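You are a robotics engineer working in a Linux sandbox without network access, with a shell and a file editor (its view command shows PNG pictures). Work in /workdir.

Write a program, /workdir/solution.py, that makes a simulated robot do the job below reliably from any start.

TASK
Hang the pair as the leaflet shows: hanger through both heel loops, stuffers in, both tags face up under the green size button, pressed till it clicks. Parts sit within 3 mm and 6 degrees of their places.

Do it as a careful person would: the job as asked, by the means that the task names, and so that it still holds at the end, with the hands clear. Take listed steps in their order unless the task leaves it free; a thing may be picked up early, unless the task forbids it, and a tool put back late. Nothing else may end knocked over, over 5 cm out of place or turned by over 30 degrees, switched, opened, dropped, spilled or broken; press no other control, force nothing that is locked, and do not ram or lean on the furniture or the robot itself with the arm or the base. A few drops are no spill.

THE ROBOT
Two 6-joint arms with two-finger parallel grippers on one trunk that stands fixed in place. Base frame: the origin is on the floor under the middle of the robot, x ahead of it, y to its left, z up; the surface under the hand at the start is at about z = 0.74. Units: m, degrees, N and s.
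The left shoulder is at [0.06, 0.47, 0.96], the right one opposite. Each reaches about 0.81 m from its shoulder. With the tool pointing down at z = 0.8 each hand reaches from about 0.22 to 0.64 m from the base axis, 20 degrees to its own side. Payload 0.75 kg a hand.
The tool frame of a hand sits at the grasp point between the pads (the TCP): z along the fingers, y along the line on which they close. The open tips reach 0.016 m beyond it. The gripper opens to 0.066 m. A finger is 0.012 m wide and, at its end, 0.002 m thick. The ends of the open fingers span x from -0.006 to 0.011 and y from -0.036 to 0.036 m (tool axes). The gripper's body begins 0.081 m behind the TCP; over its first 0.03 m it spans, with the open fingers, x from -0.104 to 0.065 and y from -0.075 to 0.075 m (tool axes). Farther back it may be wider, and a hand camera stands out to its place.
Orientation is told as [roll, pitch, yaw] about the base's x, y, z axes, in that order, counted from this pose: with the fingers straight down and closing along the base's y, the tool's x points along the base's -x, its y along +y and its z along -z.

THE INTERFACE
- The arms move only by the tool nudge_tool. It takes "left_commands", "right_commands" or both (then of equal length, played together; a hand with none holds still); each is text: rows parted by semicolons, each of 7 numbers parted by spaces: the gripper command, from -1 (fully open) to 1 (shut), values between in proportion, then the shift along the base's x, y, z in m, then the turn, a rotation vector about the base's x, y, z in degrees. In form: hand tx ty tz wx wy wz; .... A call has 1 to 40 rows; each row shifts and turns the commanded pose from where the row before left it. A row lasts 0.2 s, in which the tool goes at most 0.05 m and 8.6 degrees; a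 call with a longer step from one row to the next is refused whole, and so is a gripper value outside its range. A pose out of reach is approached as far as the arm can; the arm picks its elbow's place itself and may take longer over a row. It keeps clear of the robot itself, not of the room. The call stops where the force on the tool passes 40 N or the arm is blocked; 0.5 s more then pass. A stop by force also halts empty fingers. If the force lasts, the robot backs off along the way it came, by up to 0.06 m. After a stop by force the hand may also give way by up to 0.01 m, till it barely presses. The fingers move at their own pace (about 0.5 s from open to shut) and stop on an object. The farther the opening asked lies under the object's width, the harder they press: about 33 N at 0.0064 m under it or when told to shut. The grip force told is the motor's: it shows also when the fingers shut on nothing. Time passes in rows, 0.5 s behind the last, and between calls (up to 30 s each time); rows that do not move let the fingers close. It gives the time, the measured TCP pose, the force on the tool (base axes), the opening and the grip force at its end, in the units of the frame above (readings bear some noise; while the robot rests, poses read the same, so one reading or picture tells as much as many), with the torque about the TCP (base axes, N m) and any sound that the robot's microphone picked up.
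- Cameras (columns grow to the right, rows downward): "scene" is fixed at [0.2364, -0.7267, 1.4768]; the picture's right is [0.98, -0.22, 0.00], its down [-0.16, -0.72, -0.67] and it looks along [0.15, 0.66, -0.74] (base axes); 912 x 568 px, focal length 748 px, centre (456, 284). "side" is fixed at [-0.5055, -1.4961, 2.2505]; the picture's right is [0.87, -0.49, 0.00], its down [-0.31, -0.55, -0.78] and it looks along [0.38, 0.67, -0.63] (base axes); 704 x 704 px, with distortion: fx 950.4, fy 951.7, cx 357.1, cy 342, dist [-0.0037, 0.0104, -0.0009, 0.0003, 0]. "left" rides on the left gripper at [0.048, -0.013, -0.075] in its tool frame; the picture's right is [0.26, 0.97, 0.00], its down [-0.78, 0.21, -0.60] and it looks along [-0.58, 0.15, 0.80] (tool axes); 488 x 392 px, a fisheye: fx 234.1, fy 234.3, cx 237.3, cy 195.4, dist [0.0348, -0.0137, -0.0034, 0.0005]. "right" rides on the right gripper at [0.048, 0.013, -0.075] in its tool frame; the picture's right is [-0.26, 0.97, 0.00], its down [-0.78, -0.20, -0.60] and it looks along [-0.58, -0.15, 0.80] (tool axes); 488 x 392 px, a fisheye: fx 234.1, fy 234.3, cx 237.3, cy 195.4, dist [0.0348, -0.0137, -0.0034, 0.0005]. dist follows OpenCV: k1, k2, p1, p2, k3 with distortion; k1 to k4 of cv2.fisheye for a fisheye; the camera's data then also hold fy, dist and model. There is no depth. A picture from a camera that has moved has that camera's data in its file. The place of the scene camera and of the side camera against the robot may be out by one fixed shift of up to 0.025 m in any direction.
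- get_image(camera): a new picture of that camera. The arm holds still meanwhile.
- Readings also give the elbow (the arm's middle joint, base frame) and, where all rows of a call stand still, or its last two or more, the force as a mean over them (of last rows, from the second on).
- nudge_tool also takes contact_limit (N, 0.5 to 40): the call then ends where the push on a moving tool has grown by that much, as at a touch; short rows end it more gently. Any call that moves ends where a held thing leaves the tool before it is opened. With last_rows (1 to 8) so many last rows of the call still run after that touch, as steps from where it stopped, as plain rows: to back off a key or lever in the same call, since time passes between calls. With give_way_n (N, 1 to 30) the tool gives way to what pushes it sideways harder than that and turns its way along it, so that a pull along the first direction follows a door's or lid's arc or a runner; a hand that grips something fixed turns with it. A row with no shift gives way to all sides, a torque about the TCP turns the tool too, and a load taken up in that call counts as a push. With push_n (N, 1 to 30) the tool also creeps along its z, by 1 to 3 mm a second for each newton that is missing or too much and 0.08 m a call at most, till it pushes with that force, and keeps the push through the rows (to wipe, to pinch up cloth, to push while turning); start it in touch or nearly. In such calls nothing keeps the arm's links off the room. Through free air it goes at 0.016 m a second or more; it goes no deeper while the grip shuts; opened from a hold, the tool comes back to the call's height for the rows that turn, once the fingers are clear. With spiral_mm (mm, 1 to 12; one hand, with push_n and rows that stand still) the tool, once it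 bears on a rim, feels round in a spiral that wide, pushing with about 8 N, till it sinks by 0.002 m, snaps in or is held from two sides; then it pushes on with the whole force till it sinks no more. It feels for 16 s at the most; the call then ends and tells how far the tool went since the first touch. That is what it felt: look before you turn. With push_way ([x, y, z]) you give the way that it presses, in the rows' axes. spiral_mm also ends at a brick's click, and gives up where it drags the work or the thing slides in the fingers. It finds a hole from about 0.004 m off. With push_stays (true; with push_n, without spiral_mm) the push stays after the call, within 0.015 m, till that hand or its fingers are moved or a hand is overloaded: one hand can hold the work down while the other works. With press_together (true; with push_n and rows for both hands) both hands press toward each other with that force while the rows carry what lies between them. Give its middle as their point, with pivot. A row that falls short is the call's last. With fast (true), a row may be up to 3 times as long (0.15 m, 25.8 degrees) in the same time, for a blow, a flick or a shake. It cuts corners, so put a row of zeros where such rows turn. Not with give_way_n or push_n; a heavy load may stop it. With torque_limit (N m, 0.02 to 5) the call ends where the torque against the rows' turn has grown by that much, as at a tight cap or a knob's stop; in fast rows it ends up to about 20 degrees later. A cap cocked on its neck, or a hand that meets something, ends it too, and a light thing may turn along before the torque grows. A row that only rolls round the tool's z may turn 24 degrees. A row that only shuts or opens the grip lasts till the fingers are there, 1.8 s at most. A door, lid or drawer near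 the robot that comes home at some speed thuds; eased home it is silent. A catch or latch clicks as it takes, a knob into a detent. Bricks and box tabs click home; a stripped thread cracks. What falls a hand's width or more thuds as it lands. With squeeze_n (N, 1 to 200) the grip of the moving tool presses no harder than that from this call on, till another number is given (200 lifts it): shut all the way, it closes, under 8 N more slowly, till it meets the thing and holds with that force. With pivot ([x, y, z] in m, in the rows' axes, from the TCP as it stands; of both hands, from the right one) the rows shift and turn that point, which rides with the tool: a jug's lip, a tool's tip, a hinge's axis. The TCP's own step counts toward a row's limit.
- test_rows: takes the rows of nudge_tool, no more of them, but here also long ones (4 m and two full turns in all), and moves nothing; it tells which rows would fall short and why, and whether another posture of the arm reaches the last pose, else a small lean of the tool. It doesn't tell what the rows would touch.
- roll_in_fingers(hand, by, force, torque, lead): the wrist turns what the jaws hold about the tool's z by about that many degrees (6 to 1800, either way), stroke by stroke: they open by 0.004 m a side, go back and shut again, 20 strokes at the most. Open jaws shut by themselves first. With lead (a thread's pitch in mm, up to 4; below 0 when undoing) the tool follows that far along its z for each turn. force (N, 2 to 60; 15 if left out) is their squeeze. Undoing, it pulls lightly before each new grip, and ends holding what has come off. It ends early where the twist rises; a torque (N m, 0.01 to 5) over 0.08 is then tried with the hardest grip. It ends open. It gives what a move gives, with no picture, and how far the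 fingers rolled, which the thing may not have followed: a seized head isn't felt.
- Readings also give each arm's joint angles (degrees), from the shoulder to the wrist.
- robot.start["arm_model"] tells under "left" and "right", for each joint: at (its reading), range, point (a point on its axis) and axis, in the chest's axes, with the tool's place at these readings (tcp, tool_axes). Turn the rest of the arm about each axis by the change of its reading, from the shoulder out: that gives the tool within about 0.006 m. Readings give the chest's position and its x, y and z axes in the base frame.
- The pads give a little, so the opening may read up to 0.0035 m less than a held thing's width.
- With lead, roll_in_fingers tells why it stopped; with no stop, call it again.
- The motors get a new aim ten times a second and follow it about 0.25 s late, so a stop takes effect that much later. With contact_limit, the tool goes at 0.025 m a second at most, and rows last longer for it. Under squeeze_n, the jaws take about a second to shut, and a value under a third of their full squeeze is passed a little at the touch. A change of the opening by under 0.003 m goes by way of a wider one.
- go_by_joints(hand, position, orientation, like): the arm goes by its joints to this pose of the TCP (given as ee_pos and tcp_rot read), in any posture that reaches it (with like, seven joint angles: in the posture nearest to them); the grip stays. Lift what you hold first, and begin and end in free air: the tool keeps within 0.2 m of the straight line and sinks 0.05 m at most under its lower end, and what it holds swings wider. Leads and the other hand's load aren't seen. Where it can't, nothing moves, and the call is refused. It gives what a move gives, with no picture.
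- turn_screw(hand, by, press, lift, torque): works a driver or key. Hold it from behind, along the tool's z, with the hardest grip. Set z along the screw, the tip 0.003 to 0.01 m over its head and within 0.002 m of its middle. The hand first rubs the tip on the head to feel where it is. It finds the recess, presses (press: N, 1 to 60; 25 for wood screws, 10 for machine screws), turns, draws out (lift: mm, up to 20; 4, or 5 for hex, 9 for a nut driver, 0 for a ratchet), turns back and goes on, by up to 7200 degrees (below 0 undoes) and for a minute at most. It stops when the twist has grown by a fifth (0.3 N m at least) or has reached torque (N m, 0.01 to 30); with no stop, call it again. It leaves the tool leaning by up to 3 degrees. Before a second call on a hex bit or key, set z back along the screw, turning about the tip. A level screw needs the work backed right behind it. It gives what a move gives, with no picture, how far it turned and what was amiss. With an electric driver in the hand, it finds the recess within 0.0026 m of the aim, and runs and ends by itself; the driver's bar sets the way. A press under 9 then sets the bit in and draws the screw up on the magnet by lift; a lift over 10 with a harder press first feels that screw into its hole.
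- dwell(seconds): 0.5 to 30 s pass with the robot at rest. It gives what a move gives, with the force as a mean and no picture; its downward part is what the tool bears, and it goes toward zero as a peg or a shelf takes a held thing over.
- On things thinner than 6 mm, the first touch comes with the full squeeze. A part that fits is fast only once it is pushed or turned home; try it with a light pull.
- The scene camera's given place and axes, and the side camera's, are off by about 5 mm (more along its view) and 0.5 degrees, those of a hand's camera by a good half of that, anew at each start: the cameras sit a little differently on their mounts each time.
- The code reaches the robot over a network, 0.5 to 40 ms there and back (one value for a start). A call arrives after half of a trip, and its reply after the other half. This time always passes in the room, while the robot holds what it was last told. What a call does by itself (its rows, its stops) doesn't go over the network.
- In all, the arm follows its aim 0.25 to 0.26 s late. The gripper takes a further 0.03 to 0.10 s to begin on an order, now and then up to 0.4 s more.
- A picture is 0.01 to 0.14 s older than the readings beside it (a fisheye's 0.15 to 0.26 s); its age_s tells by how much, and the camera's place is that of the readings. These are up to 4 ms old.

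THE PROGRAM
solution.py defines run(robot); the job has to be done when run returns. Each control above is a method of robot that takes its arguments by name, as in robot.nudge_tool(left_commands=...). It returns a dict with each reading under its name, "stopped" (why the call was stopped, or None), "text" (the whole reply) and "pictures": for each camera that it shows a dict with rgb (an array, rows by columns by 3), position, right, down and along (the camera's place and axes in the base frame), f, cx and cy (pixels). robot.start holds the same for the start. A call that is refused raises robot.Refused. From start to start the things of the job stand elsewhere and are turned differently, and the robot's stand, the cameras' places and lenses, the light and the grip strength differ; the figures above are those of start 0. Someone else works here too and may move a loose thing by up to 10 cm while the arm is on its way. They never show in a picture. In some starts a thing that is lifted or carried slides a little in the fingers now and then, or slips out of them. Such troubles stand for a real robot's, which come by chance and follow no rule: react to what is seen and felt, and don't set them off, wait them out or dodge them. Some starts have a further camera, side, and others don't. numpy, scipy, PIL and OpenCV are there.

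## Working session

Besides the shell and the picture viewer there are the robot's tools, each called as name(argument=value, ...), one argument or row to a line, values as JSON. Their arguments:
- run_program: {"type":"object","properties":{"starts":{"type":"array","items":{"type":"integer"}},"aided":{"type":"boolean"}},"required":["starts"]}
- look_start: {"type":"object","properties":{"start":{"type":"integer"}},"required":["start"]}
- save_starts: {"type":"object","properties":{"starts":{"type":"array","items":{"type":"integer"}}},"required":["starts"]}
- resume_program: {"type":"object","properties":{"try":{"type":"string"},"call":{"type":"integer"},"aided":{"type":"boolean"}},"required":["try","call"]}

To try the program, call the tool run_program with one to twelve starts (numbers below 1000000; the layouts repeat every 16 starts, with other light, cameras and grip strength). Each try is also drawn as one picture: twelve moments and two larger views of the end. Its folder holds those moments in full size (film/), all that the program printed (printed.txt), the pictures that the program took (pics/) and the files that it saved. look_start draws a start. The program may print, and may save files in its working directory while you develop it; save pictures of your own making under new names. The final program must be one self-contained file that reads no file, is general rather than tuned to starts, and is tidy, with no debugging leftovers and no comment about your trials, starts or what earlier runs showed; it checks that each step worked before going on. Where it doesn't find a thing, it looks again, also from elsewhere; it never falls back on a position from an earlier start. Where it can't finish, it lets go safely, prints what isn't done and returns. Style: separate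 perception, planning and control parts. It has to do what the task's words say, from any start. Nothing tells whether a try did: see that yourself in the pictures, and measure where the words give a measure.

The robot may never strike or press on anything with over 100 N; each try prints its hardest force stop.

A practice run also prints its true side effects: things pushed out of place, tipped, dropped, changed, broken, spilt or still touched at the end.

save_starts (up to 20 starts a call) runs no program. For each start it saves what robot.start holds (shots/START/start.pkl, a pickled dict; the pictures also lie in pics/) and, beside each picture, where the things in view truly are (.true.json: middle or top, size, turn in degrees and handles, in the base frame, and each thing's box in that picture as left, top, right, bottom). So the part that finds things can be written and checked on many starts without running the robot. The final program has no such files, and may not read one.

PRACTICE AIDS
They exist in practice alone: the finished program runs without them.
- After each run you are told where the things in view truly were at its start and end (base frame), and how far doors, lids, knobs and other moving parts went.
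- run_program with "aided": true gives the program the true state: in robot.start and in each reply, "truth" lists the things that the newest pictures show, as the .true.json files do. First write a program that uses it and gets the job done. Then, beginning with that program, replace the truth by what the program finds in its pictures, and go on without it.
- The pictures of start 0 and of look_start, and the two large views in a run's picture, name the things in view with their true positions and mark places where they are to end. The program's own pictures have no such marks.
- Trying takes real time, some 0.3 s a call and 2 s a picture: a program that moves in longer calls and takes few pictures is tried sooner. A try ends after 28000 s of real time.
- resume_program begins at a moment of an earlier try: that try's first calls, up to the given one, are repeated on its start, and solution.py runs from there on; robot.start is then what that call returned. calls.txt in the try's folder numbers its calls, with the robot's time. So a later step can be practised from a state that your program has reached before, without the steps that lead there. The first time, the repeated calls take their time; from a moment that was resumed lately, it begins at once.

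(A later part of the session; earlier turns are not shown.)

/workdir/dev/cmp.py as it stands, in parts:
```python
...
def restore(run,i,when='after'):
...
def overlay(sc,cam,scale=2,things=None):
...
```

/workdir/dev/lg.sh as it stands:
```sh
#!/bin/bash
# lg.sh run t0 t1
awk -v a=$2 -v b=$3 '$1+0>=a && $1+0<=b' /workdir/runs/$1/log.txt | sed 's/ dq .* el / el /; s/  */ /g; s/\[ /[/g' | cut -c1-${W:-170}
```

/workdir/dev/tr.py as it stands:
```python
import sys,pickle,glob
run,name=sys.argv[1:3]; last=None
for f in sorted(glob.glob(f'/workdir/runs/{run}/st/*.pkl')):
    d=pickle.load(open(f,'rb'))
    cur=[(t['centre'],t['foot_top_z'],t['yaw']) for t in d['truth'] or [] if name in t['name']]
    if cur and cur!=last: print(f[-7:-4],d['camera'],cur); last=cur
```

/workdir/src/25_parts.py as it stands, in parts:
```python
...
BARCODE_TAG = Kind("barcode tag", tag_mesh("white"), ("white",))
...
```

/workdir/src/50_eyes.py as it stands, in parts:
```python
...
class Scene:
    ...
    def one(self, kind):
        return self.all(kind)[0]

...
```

```bash
cd /workdir && W=200 dev/lg.sh 020_start8 392 430 | cut -c1-170 | tail -32; for r in 020_start2 020_start5 020_start8 019_start1 019_start6; do echo $r; grep -E "(brought|PLACED|CARRY) .*(tag|hanger)" runs/$r/log.txt | cut -c1-100; done
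```

```text
 403.4 mv l n6 31.8mm err [0.3 1.2 0.8] [0.2 0.1 0. ] el 97 F [4.9, -2.8, -2.5]
 403.4 pic 85 call 218 left 0.1s res:0.66/230/1 gre:0.33/64/1 yel:0.72/51/0 *bar:0.67/260/2
 403.4 steered [-0.05 1.2 0.63] [0.18 0.28 -0.02]
 405.3 mv l n3 12.8mm err [-1.8 1.1 -0.6] [0.2 0.2 -0. ] el 98 F [1.3, -0.3, -3.1]
 406.4 mv l n1 2.1mm err [-0.5 0.4 -0.6] [0.2 0.2 -0. ] el 98 F [2.2, -0.1, -1.6]
 406.4 pic 86 call 221 left 0.2s res:0.60/242/1 gre:0.42/70/1 yel:0.73/55/0 red:0.64/42/1 *bar:0.66/260/2
 406.4 steered [-0.82 0.5 -0.68] [0.05 0.01 0.05]
 408.3 shut 12 gap 39.5 10.0
 408.3 pic 87 call 223 left 0.2s *bar:0.67/260/4 res:0.60/218/1 gre:0.43/71/1 yel:0.73/55/1 red:0.59/24/1
 408.3 in hand [-0.42 0.17 -0.68] [0.11 -0.49 0.63] gap 39.5
 410.3 mv l n3 25.0mm err [-0.1 -0.7 -0.8] [-0.1 0.1 -0.1] el 97 F [4.6, -2.4, -1.0]
 410.3 pic 88 call 225 left 0.1s *bar:0.71/260/1 res:0.66/177/1 gre:0.34/61/0 yel:0.71/49/0
 410.3 in hand [-0.4 0.27 -0.72] [0.14 -0.5 0.74] gap 39.5
 416.5 mv l n20 295.1mm err [0.8 0.1 1.2] [-0.2 -0.1 0. ] el 69 F [-0.7, 0.6, -1.0]
 416.5 pic 89 call 228 left 0.2s *bar:0.60/260/2 han:0.55/49/1 jig:0.61/105/1 rig:0.46/157/0 res:0.47/29/1 kra:0.68/89/0 stu:0.44/48/1
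 416.5 in hand [2.06 0.16 -3.97] [0.85 2.43 1.19] gap 39.5
 418.7 mv l n4 24.5mm err [0.7 0.5 -0.8] [0.1 0. 0.1] el 66 F [-1.9, 4.1, -0.5]
 419.8 mv l n1 1.0mm err [-1. -0.5 0.7] [-0.1 -0. -0.2] el 66 F [4.2, -7.9, -0.9]
 420.9 mv l n1 1.1mm err [0. -0.3 0.2] [-0.1 0.1 0.2] el 66 F [4.4, -6.5, -2.0]
 420.9 pic 90 call 232 left 0.2s *bar:0.57/260/4 han:0.56/76/0 jig:0.63/102/0 rig:0.44/157/2 lef:-0.18/10/0! res:0.34/26/0 kra:0.70/127/1 stu:0.46/53/0
 420.9 in hand [1.29 0.23 -3.06] [0.93 1.55 1.23] gap 39.5
 420.9 steered [-0.01 -0.22 -0.98] [0.75 0.16 0.26]
 422.9 mv l n3 17.5mm err [-0.1 -2.4 3.1] [-0.4 -0.2 0.2] el 68 F [-3.2, 6.6, -0.2]
 424.1 mv l n1 4.0mm err [-0.2 -1.9 3.1] [-0.4 -0.3 0. ] el 67 F [-7.2, 12.6, -1.7]
 425.2 mv l n1 3.7mm err [0.8 -2.3 3.3] [-0.3 -0.3 -0.1] el 67 F [-10.1, 17.2, -0.9]
 426.3 mv l n1 4.1mm err [0.8 -2.2 3.4] [-0.6 -0.2 -0. ] el 67 F [0.8, 0.2, 0.9]
 426.3 pic 91 call 237 left 0.2s *bar:0.54/260/0 han:0.53/97/28 jig:0.54/91/5 rig:0.38/138/2 lef:-0.20/8/0! res:0.25/23/0! kra:0.74/210/1 stu:0.55/40/0
 426.3 in hand [1.15 0.25 -2.89] [1.01 1.47 1.31] gap 39.5
 426.3 brought barcode tag 3.5 mm 1.1 0.2 deg [-1.31 -0.81 3.21] el 67
 427.7 mv l n1 3.3mm err [-0.3 -1.6 3.3] [-0.3 -0.1 0.1] el 67 F [-3.4, 6.4, 0.0]
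 428.9 mv l n1 3.7mm err [-0.2 -1.7 3.2] [-0.4 -0.1 0.1] el 67 F [0.8, -2.5, -1.0]
 430.0 mv l n1 3.6mm err [-0.1 -1.7 3.1] [-0.5 -0.2 0.1] el 67 F [2.9, -4.6, -0.6]
020_start2
  23.2 CARRY hanger left final tip [-28.   0.  10.] lean 45c roll 0 cost 8.6 from [466. 300. 762.] -
  68.9   brought hanger 0.4 mm 0.2 0.8 deg [ 0.38 -0.28 -0.02] el 49
  71.8 PLACED hanger 0.5 mm 0.8 0.3 deg [ 0.39 -0.39 -0.4 ]
 536.5 CARRY kraft tag left final tip [-41.   0.  -4.] lean 40b roll -4 cost 10.4 from [450. 201. 76
 598.3   brought kraft tag 1.1 mm 0.1 0.7 deg [-0.39  0.27  1.09] el 47
 602.4 PLACED kraft tag 1.1 mm 0.3 0.3 deg [-0.7   0.76  0.27]
 602.4 CARRY barcode tag left aside tip [-36.   0.  -3.] lean 0b roll 0 cost 7.6 from [441. 137. 762
 631.2   brought barcode tag 1.0 mm 0.0 0.4 deg [0.08 0.82 0.63] el 83
 634.5 PLACED barcode tag 0.5 mm 0.2 0.1 deg [-0.35  0.35  0.02]
 634.5 CARRY barcode tag right final tip [-41.   0.  -3.] lean 40c roll 0 cost 6.4 from [432. 156. 7
 675.2   brought barcode tag 1.0 mm 0.4 0.2 deg [-0.08 -0.46  0.8 ] el 84
 678.2 PLACED barcode tag 0.8 mm 0.1 0.2 deg [-0.19 -0.63  0.38]
020_start5
  22.1 CARRY hanger left final tip [-28.   0.   9.] lean 25c roll 0 cost 2.5 from [440. 349. 762.] -
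  60.5   brought hanger 0.4 mm 0.2 0.2 deg [-0.14 -0.25  0.23] el 83
  63.6 PLACED hanger 0.5 mm 0.1 0.4 deg [-0.04 -0.18 -0.43]
 550.8 CARRY kraft tag left final tip [-36.   0.  -3.] lean 20b roll 0 cost 4.1 from [432. 240. 762.
 594.4   brought kraft tag 1.0 mm 0.1 0.6 deg [-0.28 -0.59  0.91] el 64
 597.3 PLACED kraft tag 0.7 mm 0.1 0.5 deg [-0.22 -0.57  0.49]
 597.3 CARRY barcode tag left final tip [-41.   0.  -3.] lean 30c roll 0 cost 8.3 from [423. 176. 76
 650.2   brought barcode tag 1.9 mm 0.5 0.5 deg [-0.48 -0.    1.89] el 48
 653.9 PLACED barcode tag 0.9 mm 0.9 0.2 deg [-0.56  0.14  0.65]
020_start8
  26.3 CARRY hanger left final tip [-28.   0.   8.] lean 15b roll 0 cost 2.2 from [355. 377. 762.] 1
  68.7   brought hanger 0.6 mm 0.1 0.1 deg [0.58 0.26 0.15] el 72
  71.8 PLACED hanger 0.8 mm 0.1 0.1 deg [ 0.63  0.21 -0.49]
 347.1 CARRY kraft tag left final tip [-36.   0.  -3.] lean 10c roll 0 cost 2.7 from [361. 274. 762.
 387.1   brought kraft tag 0.9 mm 0.3 0.4 deg [-0.7  -0.11  0.73] el 74
 390.1 PLACED kraft tag 0.9 mm 0.3 0.3 deg [-0.75  0.16  0.45]
 390.1 CARRY barcode tag left final tip [-41.   0.  -3.] lean 25b roll 0 cost 4.7 from [362. 209. 76
 426.3   brought barcode tag 3.5 mm 1.1 0.2 deg [-1.31 -0.81  3.21] el 67
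 431.1   brought barcode tag 3.5 mm 0.5 0.5 deg [-1.64  0.45  3.16] el 67
 435.9   brought barcode tag 3.7 mm 0.5 1.1 deg [-0.89 -0.55  3.93] el 66
 438.8 PLACED barcode tag 0.8 mm 0.4 0.3 deg [-0.53 -0.06  0.72]
019_start1
  20.3 CARRY hanger left final tip [-28.   0.   9.] lean 25b roll 0 cost 2.9 from [378. 294. 762.] 9
  63.2   brought hanger 1.0 mm 0.4 0.3 deg [0.49 0.1  0.92] el 72
  66.3 PLACED hanger 0.6 mm 0.4 0.2 deg [ 0.52  0.18 -0.27]
 286.3 CARRY kraft tag left final tip [-36.   0.  -3.] lean 15b roll 0 cost 3.1 from [398. 197. 762.
 337.5   brought kraft tag 1.3 mm 0.2 0.6 deg [0.57 0.95 0.96] el 72
 340.8 PLACED kraft tag 1.1 mm 0.2 0.3 deg [0.66 0.89 0.36]
 340.8 CARRY barcode tag left final tip [-36.   0.  -3.] lean 25c roll 0 cost 8.0 from [408. 132. 76
 395.5   brought barcode tag 1.6 mm 0.1 0.8 deg [-0.26 -0.27  1.68] el 92
 401.3 CARRY barcode tag left final tip [-36.   0.  -3.] lean 25c roll 0 cost 10.3 from [371. 120. 7
 430.1   brought barcode tag 1.1 mm 0.1 0.4 deg [-0.35 -0.32  0.9 ] el 55
 433.3 PLACED barcode tag 0.6 mm 0.0 0.0 deg [-0.33 -0.19  0.52]
019_start6
  21.7 CARRY hanger left final tip [-28.   0.   9.] lean 30c roll 0 cost 3.1 from [327. 267. 762.] -
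  62.8   brought hanger 0.5 mm 0.0 0.1 deg [ 0.17 -0.46  0.21] el 74
  65.9 PLACED hanger 0.8 mm 0.1 0.4 deg [ 0.43 -0.54 -0.37]
 277.4 CARRY kraft tag left final tip [-36.   0.  -3.] lean 10c roll 0 cost 5.8 from [308. 166. 762.
 316.2   brought kraft tag 0.6 mm 0.1 0.3 deg [-0.31  0.33  0.48] el 58
 319.1 PLACED kraft tag 0.6 mm 0.1 0.4 deg [-0.37  0.35  0.36]
 319.1 CARRY barcode tag left final tip [-36.   0.  -3.] lean 25c roll 0 cost 9.0 from [291. 104. 76
 366.8   brought barcode tag 3.9 mm 0.3 0.8 deg [-0.64 -0.87  3.65] el 41
 370.5 PLACED barcode tag 1.2 mm 0.6 0.3 deg [-0.78 -0.5   0.57]
```

```bash
cd /workdir/dev && python tr.py 020_start8 "barcode" | tail -8; python tr.py 019_start6 "barcode" | tail -6;  W=200 ./lg.sh 019_start6 340 371 | grep -E "pic|in hand" | cut -c1-150; python - <<'E'
from cmp import *
ims=[]
for run,i in (('020_start8',88),('020_start8',89),('020_start8',91)):
    sc,d,pic=restore(run,i); im=overlay(sc,d['camera'],2,[sc.one(BARCODE_TAG)]); ims.append(im[:,170:810])
cv2.imwrite('/workdir/v/o.png',np.hstack(ims)[...,::-1])
E
```

```text
087 left [([0.344, 0.205, 0.763], [0.762, 0.763], -89.0)]
088 left [([0.344, 0.204, 0.787], [0.786, 0.788], -89.0)]
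089 left [([0.305, -0.07, 0.855], [0.854, 0.856], 0.0)]
090 left [([0.304, -0.069, 0.831], [0.829, 0.833], 1.0)]
091 left [([0.305, -0.072, 0.817], [0.815, 0.818], 1.0)]
092 left [([0.304, -0.072, 0.817], [0.815, 0.818], 2.0)]
093 left [([0.305, -0.072, 0.817], [0.815, 0.819], 2.0)]
094 left [([0.305, -0.072, 0.816], [0.815, 0.817], 2.0)]
087 left [([0.305, -0.121, 0.851], [0.849, 0.854], 0.0)]
088 left [([0.303, -0.119, 0.828], [0.827, 0.829], 1.0)]
089 left [([0.304, -0.121, 0.834], [0.833, 0.835], 0.0)]
090 left [([0.305, -0.122, 0.818], [0.817, 0.819], 1.0)]
091 left [([0.305, -0.122, 0.816], [0.815, 0.817], 1.0)]
100 left [([0.306, -0.122, 0.816], [0.815, 0.817], 3.0)]
 347.9 pic 87 call 216 left 0.3s *bar:0.67/260/1 han:0.58/260/1 jig:0.62/76/1 lef:0.46/96/1 rig:0.41/229/4 kra:0.48/103/0 stu:0.57/41/0
 347.9 in hand [1.13 -0.06 0.13] [0.25 -3.85 -0.02] gap 39.3
 356.9 pic 88 call 224 left 0.2s *bar:0.67/260/0 han:0.55/260/1 jig:0.64/91/1 lef:0.44/94/1 rig:0.37/197/2 kra:0.47/122/0 stu:0.20/16/0!
 356.9 in hand [1.13 -0.08 0.12] [0.35 -3.84 0.03] gap 39.3
 361.2 pic 89 call 229 left 0.3s *bar:0.69/260/0 han:0.57/260/2 jig:0.59/89/1 lef:0.49/91/1 rig:0.38/212/1 kra:0.49/127/0 stu:0.37/27/1
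 361.2 in hand [1.14 -0.08 0.06] [0.31 -3.88 0.04] gap 39.3
 366.8 pic 90 call 234 left 0.3s *bar:0.63/260/0 han:0.53/260/7 jig:0.68/94/2 lef:0.46/78/1 rig:0.38/158/3 kra:0.52/133/1 stu:-0.21/7/0!
 366.8 in hand [1.14 -0.09 0.05] [0.28 -3.84 0.05] gap 39.3
 370.5 pic 91 call 238 left 0.3s han:0.59/260/4 jig:0.65/90/2 lef:0.45/88/1 rig:0.37/229/2 kra:0.46/94/0 stu:0.46/31/0 *bar:0.70/260/6
 370.5 pic 92 call 239 scene 0.2s res:0.45/49/0 rig:-0.23/6/0! jig:0.60/105/0 han:0.58/32/0 kra:-0.42/1/0!
```

View /workdir/v/o.png

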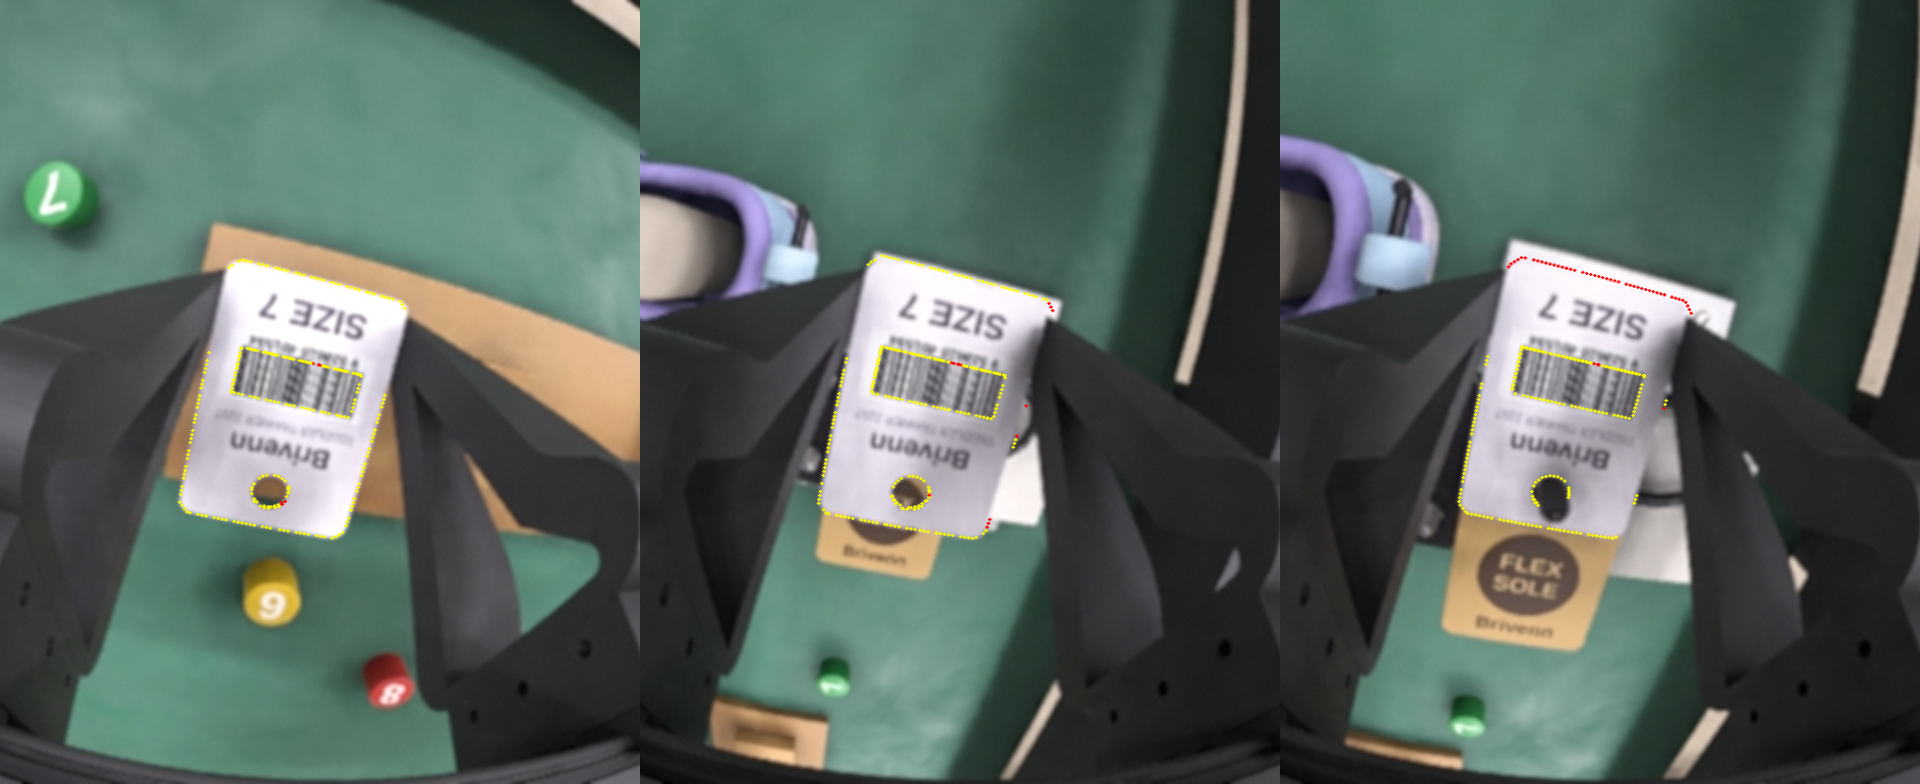

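```bash
cd /workdir && wc -l src/* && cat src/80_job.py
```

```text
   135 src/00_head.py
    89 src/10_arm.py
   130 src/20_mesh.py
   186 src/25_parts.py
   326 src/30_camera.py
   196 src/40_belief.py
   116 src/45_detect.py
   258 src/50_eyes.py
   556 src/60_plan.py
   183 src/70_control.py
   361 src/80_job.py
  2536 total
# ======================================================================================
# Control: the job
# ======================================================================================

# How a kind is handled: the squeeze (N); the height over its place at which it is let go, and
# how much higher will do; how exactly it is led; the spot of it and the distance from there
# that count (all millimetres).
Handling = collections.namedtuple("Handling", "squeeze drop slack tolerance spot size")
HANDLING = {HANGER: Handling(25, 0.0, 2.0, 1.0, (0, 0, 0), 30), BUTTON: Handling(25, 0.0, 1.0, 1.0, (0, 0, 0), 20),
            STUFFER: Handling(12, 2.5, 2.0, 1.3, (0, 0, 15), 30),
            **dict.fromkeys(SHOES, Handling(25, 1.0, 1.0, 1.5, (40, 0, 55), 50)),
            **dict.fromkeys(TAGS, Handling(12, 0.5, 5.0, 1.0, (0, 0, 0), 25))}


class Job:
    """Works through the leaflet, looking after every move."""

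    MOST_TRIES, MOST_CORRECTIONS = 10, 2

    def __init__(self, robot):
        self.robot, self.scene = robot, Scene(robot.start)
        self.arms = {hand: Arm(robot, self.scene, hand) for hand in HANDS}
        self.fixed_cameras = [name for name in self.scene.cameras if name not in HANDS]
        self.steps = leaflet_steps()
        self.planner = Planner(self.scene, self.steps)
        self.grasp = self.origin = self.hand_origin = None

    # ---- looking ----

    def look(self, camera, *watched):
        picture = Picture(self.robot.get_image(camera=camera)["pictures"][camera])
        return self.scene.take_in(camera, picture, watched)

    def audit(self, camera, *watched):
        """Takes a picture.  A loose thing that seems gone from its place is checked with the fixed
        cameras, and looked for anew unless they show it there."""
        sightings = self.look(camera, *watched)
        doubted = [thing for thing, sighting in sightings.items() if self.planner.is_loose(thing)
                   and (sighting.refuted or thing in watched and not sighting.good and not sighting.hidden)]
        others = [other for other in self.fixed_cameras if other != camera]
        for other in others:
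            second = self.look(other) if doubted else {}
            doubted = [thing for thing in doubted if thing not in second or not second[thing].good]
        self.discover(doubted, others + [camera])
        return sightings

    def missing(self):
        return [thing for thing in self.scene.things if not thing.found and (thing.parent is None or thing.parent.found)]

    def discover(self, things, cameras):
        for thing in things:
            if self.scene.discover(thing, cameras) and thing.kind in SHOES:
                for camera in cameras:
                    self.weigh_side(camera, thing)

    def weigh_side(self, camera, shoe):
        if not any(step.thing for step in self.steps if step.kind in SHOES):
            self.scene.weigh_side(camera, shoe)

    def survey(self):
        cameras = self.fixed_cameras + list(HANDS)
        for camera in cameras:
            self.scene.take_in(camera, Picture(self.robot.start["pictures"][camera]))
        self.discover(self.missing(), cameras)
        for camera in cameras:
            self.scene.map_table(camera)
        for arm in self.arms.values():
            arm.hold_still()
        self.look_round()
        for camera in self.fixed_cameras:
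            self.scene.map_table(camera)

    def look_round(self):
        """Clears the fixed cameras' view and looks in their pictures for what is missing."""
        for arm in self.arms.values():
            self.park(arm)
        for camera in self.fixed_cameras:
            self.look(camera)
        self.discover(self.missing(), self.fixed_cameras)

    def search(self, thing):
        """Looks for a thing from ever more places, first where it was last seen."""
        last = thing.middle[:2]
        spots = [np.array([x, y]) for x in (0.3, 0.55) for y in (0.0, -0.3, 0.3, -0.55, 0.55)]
        self.look_round()
        thing.may_have_toppled = True
        for spot in [last] + sorted(spots, key=lambda spot: np.linalg.norm(spot - last)):
            arm = self.arms["left" if spot[1] > 0 else "right"]
            pose = lookout_pose(arm.tool, spot)
            if not thing.found and pose is not None and spot[0] > DECK_EDGE:
                self.give_way_to(arm)
                arm.travel(pose)
                self.look(arm.hand)
                self.discover(self.missing(), [arm.hand])
        if not thing.found:
            raise Setback("the %s is nowhere to be seen" % thing.name)

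    # ---- moving ----

    def is_parked(self, arm):
        return arm.distance_to(parking_pose(arm.tool)) < 0.04

    def park(self, arm):
        if not self.is_parked(arm):
            arm.travel(parking_pose(arm.tool))

    def give_way_to(self, arm):
        for other in self.arms.values():
            if other is not arm:
                self.park(other)

    def steer(self, arm, aim, tolerance, check, focus=ON_FINGERTIPS):
        """Moves and looks in turns until the tool is at the pose that aim() gives."""
        for patience in (1, 1.15, 1.3, 1.6, 2, 2.5):
            arm.reach(aim(), 0.8 * patience * tolerance, focus)
            check()
            if arm.distance_to(aim(), focus) < patience * tolerance:
                return
        raise Setback("the %s hand does not get to its place" % arm.hand)

    # ---- picking ----

    def pick(self, arm, thing, grasp):
        kind, planned = thing.kind, {other: other.pose for other in self.scene.things if other.found}
        seen = []

        def aim(height):
            return lambda: raised(thing.pose @ grasp.pose, height)

        def check():
            seen.append(self.audit(arm.hand, thing)[thing].good)
            for other, pose in planned.items():
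                distance, turn, tilt = Goal(None, pose).miss(other)
                if not other.found or distance > 0.02 or max(turn, tilt) > 15 * DEG:
                    raise Surprise("the %s has moved" % other.name)

        above = apply(thing.pose, kind.hull)[:, 2].max() - apply(thing.pose @ grasp.pose, FINGERTIP)[2]
        arm.grip = 1 - 2 * grasp.opening / FULL_GAP
        arm.travel(aim(above + 0.04)())
        thing.loosen(0.2 * thing.leeway() * (thing.parent is None))
        check()
        if not any(seen):
            arm.reach(aim(above + 0.02)(), 3 * MM)
            check()
        if not any(seen):
            self.find_fallen(arm, thing, thing.jolted())
            raise Setback("the hand's camera does not make out the %s" % thing.name)
        if kind in SHOES:
            self.weigh_side(arm.hand, thing)
            if thing.kind is not kind:
                raise Surprise("this is the other shoe")
        self.steer(arm, aim(min(above, 0.022) + 8 * MM), 1.8 * MM, check)
        self.steer(arm, aim(0), 1.2 * MM, check)
        if grasp.on_surface:
            arm.push_down(6)
        arm.shut(HANDLING[kind].squeeze)
        arm.held_gap = arm.tool.gap
        if abs(arm.tool.gap - grasp.width + 1.5 * MM) > 2.6 * MM + 0.08 * grasp.width:
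            arm.open_to(grasp.opening)
            raise Setback("the grip on the %s is amiss" % thing.name)
        self.grasp, self.origin, self.hand_origin = grasp, Goal(thing.parent, thing.local), arm.tool.pose
        thing.attach(arm.tool)
        thing.loosen(0.1 * thing.leeway())
        self.check_load(arm, thing)

    def check_load(self, arm, thing):
        """Measures how the part now sits in the fingers."""
        thing.loosen(0.003 * thing.leeway())
        seen = not arm.has_lost_its_load() and self.look(arm.hand, thing)[thing].good
        if not seen:
            arm.shut(HANDLING[thing.kind].squeeze)
        if arm.has_lost_its_load() or not (seen or self.scene.refind_load(arm.tool)):
            raise Slip("the %s has slipped" % thing.name)

    # ---- placing ----

    def bring(self, arm, thing, goal, check):
        """Leads a held part in by its approach and down to its place."""
        handling = HANDLING[thing.kind]
        focus = Focus(apply(thing.local, np.array(handling.spot) * MM), handling.size * MM)
        tolerance = (handling.tolerance if goal.base else 2.0) * MM

        def aim(shift):
            return lambda: goal.off(shift) @ inverse(thing.local)

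        shifts = goal.shifts_left(thing)
        if len(shifts) == len(goal.approach):
            arm.rise(0.025)
            check()
            arm.travel(aim(shifts[0])())
            check()
            slide, turn, tilt = Goal(arm.tool, inverse(self.grasp.pose)).miss(thing)
            if (slide > 4 * MM or max(turn, tilt) > 5 * DEG) and np.isinf(self.planner.placing_cost(thing, goal.track())).any():
                raise Slip("the %s sits too crooked in the fingers" % thing.name)
            shifts = shifts[1:]
        for shift in shifts:
            self.steer(arm, aim(shift), tolerance, check, focus)
        arm.reach(aim(handling.drop * MM * UP)(), 0.8 * tolerance, focus, tries=4, learn=False)
        check()

    def put(self, arm, thing, goal):
        """Brings a part to its place, anew until it sits well."""
        handling, presses = HANDLING[thing.kind], thing.kind is BUTTON and goal.base
        for allowed in np.array([1.3, 1.5, 1.8, 2.1, 2.5]) * MM * (1 if goal.base else 2):
            try:
                self.bring(arm, thing, goal, lambda: self.check_load(arm, thing))
                offset = goal.offset(thing) - handling.drop * MM * UP
                if presses:
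                    self.press(arm, thing, offset)
                elif np.linalg.norm(offset[:2]) < allowed and abs(offset[2]) < allowed + handling.slack * MM:
                    return
            except Slip:
                raise
            except Setback:
                arm.shut(handling.squeeze)
                self.check_load(arm, thing)
            if presses and self.scene.latched:
                return
        raise Setback("the %s does not go home" % thing.name)

    def press(self, arm, thing, offset):
        """Presses the button, if it sits on the stud, ever harder until it has clicked."""
        for force in range(8, 33, 6) if offset[2] < 10 * MM or self.scene.latched else ():
            arm.push_down(force)
            if self.scene.latched:
                break
        arm.push_down(0)
        self.check_load(arm, thing)

    def let_go(self, arm, thing, goal, opening):
        arm.open_to(opening)
        thing.settle(goal.base, goal.local)
        arm.rise(apply(thing.pose, thing.kind.hull)[:, 2].max() - apply(arm.tool.pose, FINGERTIP)[2] + 0.02)
        sighting = self.look(arm.hand, thing)[thing]
        if not sighting.good and not sighting.hidden:
            self.find_fallen(arm, thing, thing.jolted())

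    def carry_out(self, carry, step):
        arm, thing, goal = self.arms[carry.tool.hand], carry.thing, carry.goal
        self.give_way_to(arm)
        self.pick(arm, thing, carry.grasp)
        step.thing = None
        if thing.kind is BUTTON:
            self.scene.latched = False
        if goal.base and goal.base.kind is not JIG:
            goal.base.loosen(np.diag(sigmas((0.4, 0.4, 0.1), (0.1, 0.1, 1.2)) ** 2))
        self.put(arm, thing, goal)
        self.let_go(arm, thing, goal, carry.grasp.opening)

    # ---- setbacks ----

    def find_fallen(self, arm, thing, leads):
        """Looks for a part that has not stayed where it was, first at these leads."""
        self.scene.lose(thing)
        thing.leads, thing.may_have_toppled = leads, True
        cameras = [arm.hand] + self.fixed_cameras
        for camera in cameras:
            self.look(camera)
        self.discover([thing], cameras)

    def give_up_load(self, arm, thing, places):
        """Opens a hand that holds its part badly or not at all, and looks where that has gone."""
        leads = [(place.base, place.local) for place in places if np.linalg.norm(place.offset(thing)[:2]) < 0.04]
        leads += [(None, pose) for pose in self.planner.landings(thing)]
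        if not arm.has_lost_its_load():
            arm.open_to(min(FULL_GAP, arm.tool.gap + 0.012))
        self.scene.lose(thing)
        arm.rise(0.05)
        arm.open_to(0.05)
        self.find_fallen(arm, thing, leads)

    def unload(self, arm, thing, step):
        """Sets down what a hand still holds: where it is, if that is its place or where it came
        from; else on a free place; else with the hand back where it took hold."""
        arm.shut(HANDLING[thing.kind].squeeze)
        places = [step.goal(self.scene)] * (thing.kind is step.kind) + [self.origin]
        if arm.has_lost_its_load():
            return self.give_up_load(arm, thing, places)
        fast = thing.kind is BUTTON and self.scene.latched
        goal = next((place for place in places if fast or place.miss(thing)[0] < 5 * MM), None)
        if goal is None:
            goal = self.planner.resting_place(thing)
            if goal is None:
                arm.rise(0.025)
                arm.travel(raised(self.hand_origin, 0.04))
                arm.reach(raised(self.hand_origin, 3 * MM), 2 * MM, tries=2, learn=False)
                return self.give_up_load(arm, thing, places)
            self.bring(arm, thing, goal, lambda: self.look(arm.hand, thing))
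        self.let_go(arm, thing, goal, min(FULL_GAP, arm.tool.gap + 0.012))

    def recover(self, step):
        """Gets the hands empty and clear."""
        for arm in self.arms.values():
            for _ in range(4):
                try:
                    load = self.scene.load_of(arm.tool)
                    if load:
                        self.unload(arm, load, step)
                    if not self.is_parked(arm):
                        arm.rise(0.04)
                    break
                except Setback:
                    arm.hold_still()

    # ---- the steps ----

    def is_done(self, step, leniency=1):
        if step.thing is None or not step.thing.found:
            return False
        distance, turn, tilt = step.goal(self.scene).miss(step.thing)
        if step.kind is BUTTON:
            return self.scene.latched
        return distance < 2.7 * MM * leniency and max(turn, tilt) < 5 * DEG * leniency

    def advance(self, step):
        """Makes one carry toward a step."""
        self.audit("scene")
        for thing in [self.scene.one(JIG)] + self.planner.candidates(step):
            if not thing.found:
                self.search(thing)
        self.planner.take_stock()
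        if self.is_done(step):
            return
        carry = self.planner.next_carry(step)
        if carry is None:
            raise Setback("no hand can bring the %s" % step.kind.name)
        try:
            self.carry_out(carry, step)
        except Setback as setback:
            self.planner.failures += [] if isinstance(setback, Surprise) else [carry]
            raise

    def work(self):
        """Always turns to the first step that is not done, until none is left or one will not go.
        A part that stays a little off after a few corrections is left so."""
        tries, corrections = collections.Counter(), collections.Counter()
        while True:
            self.planner.take_stock()
            step = next((step for step in self.steps
                         if not self.is_done(step, 1 if corrections[step] < self.MOST_CORRECTIONS else 2.5)), None)
            if step is None or tries[step] == self.MOST_TRIES:
                return
            tries[step] += 1
            corrections[step] += self.is_done(step, 2.5)
            try:
                self.advance(step)
            except Setback:
                self.recover(step)

    def do(self):
        for stage in (self.survey, self.work, self.look_round):
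            try:
                stage()
            except Setback:
                self.recover(self.steps[0])
        undone = [step.kind.name for step in self.steps if not self.is_done(step)]
        print("Not done: " + ", ".join(undone) if undone else "The pair is hung.")


def run(robot):
    Job(robot).do()
```

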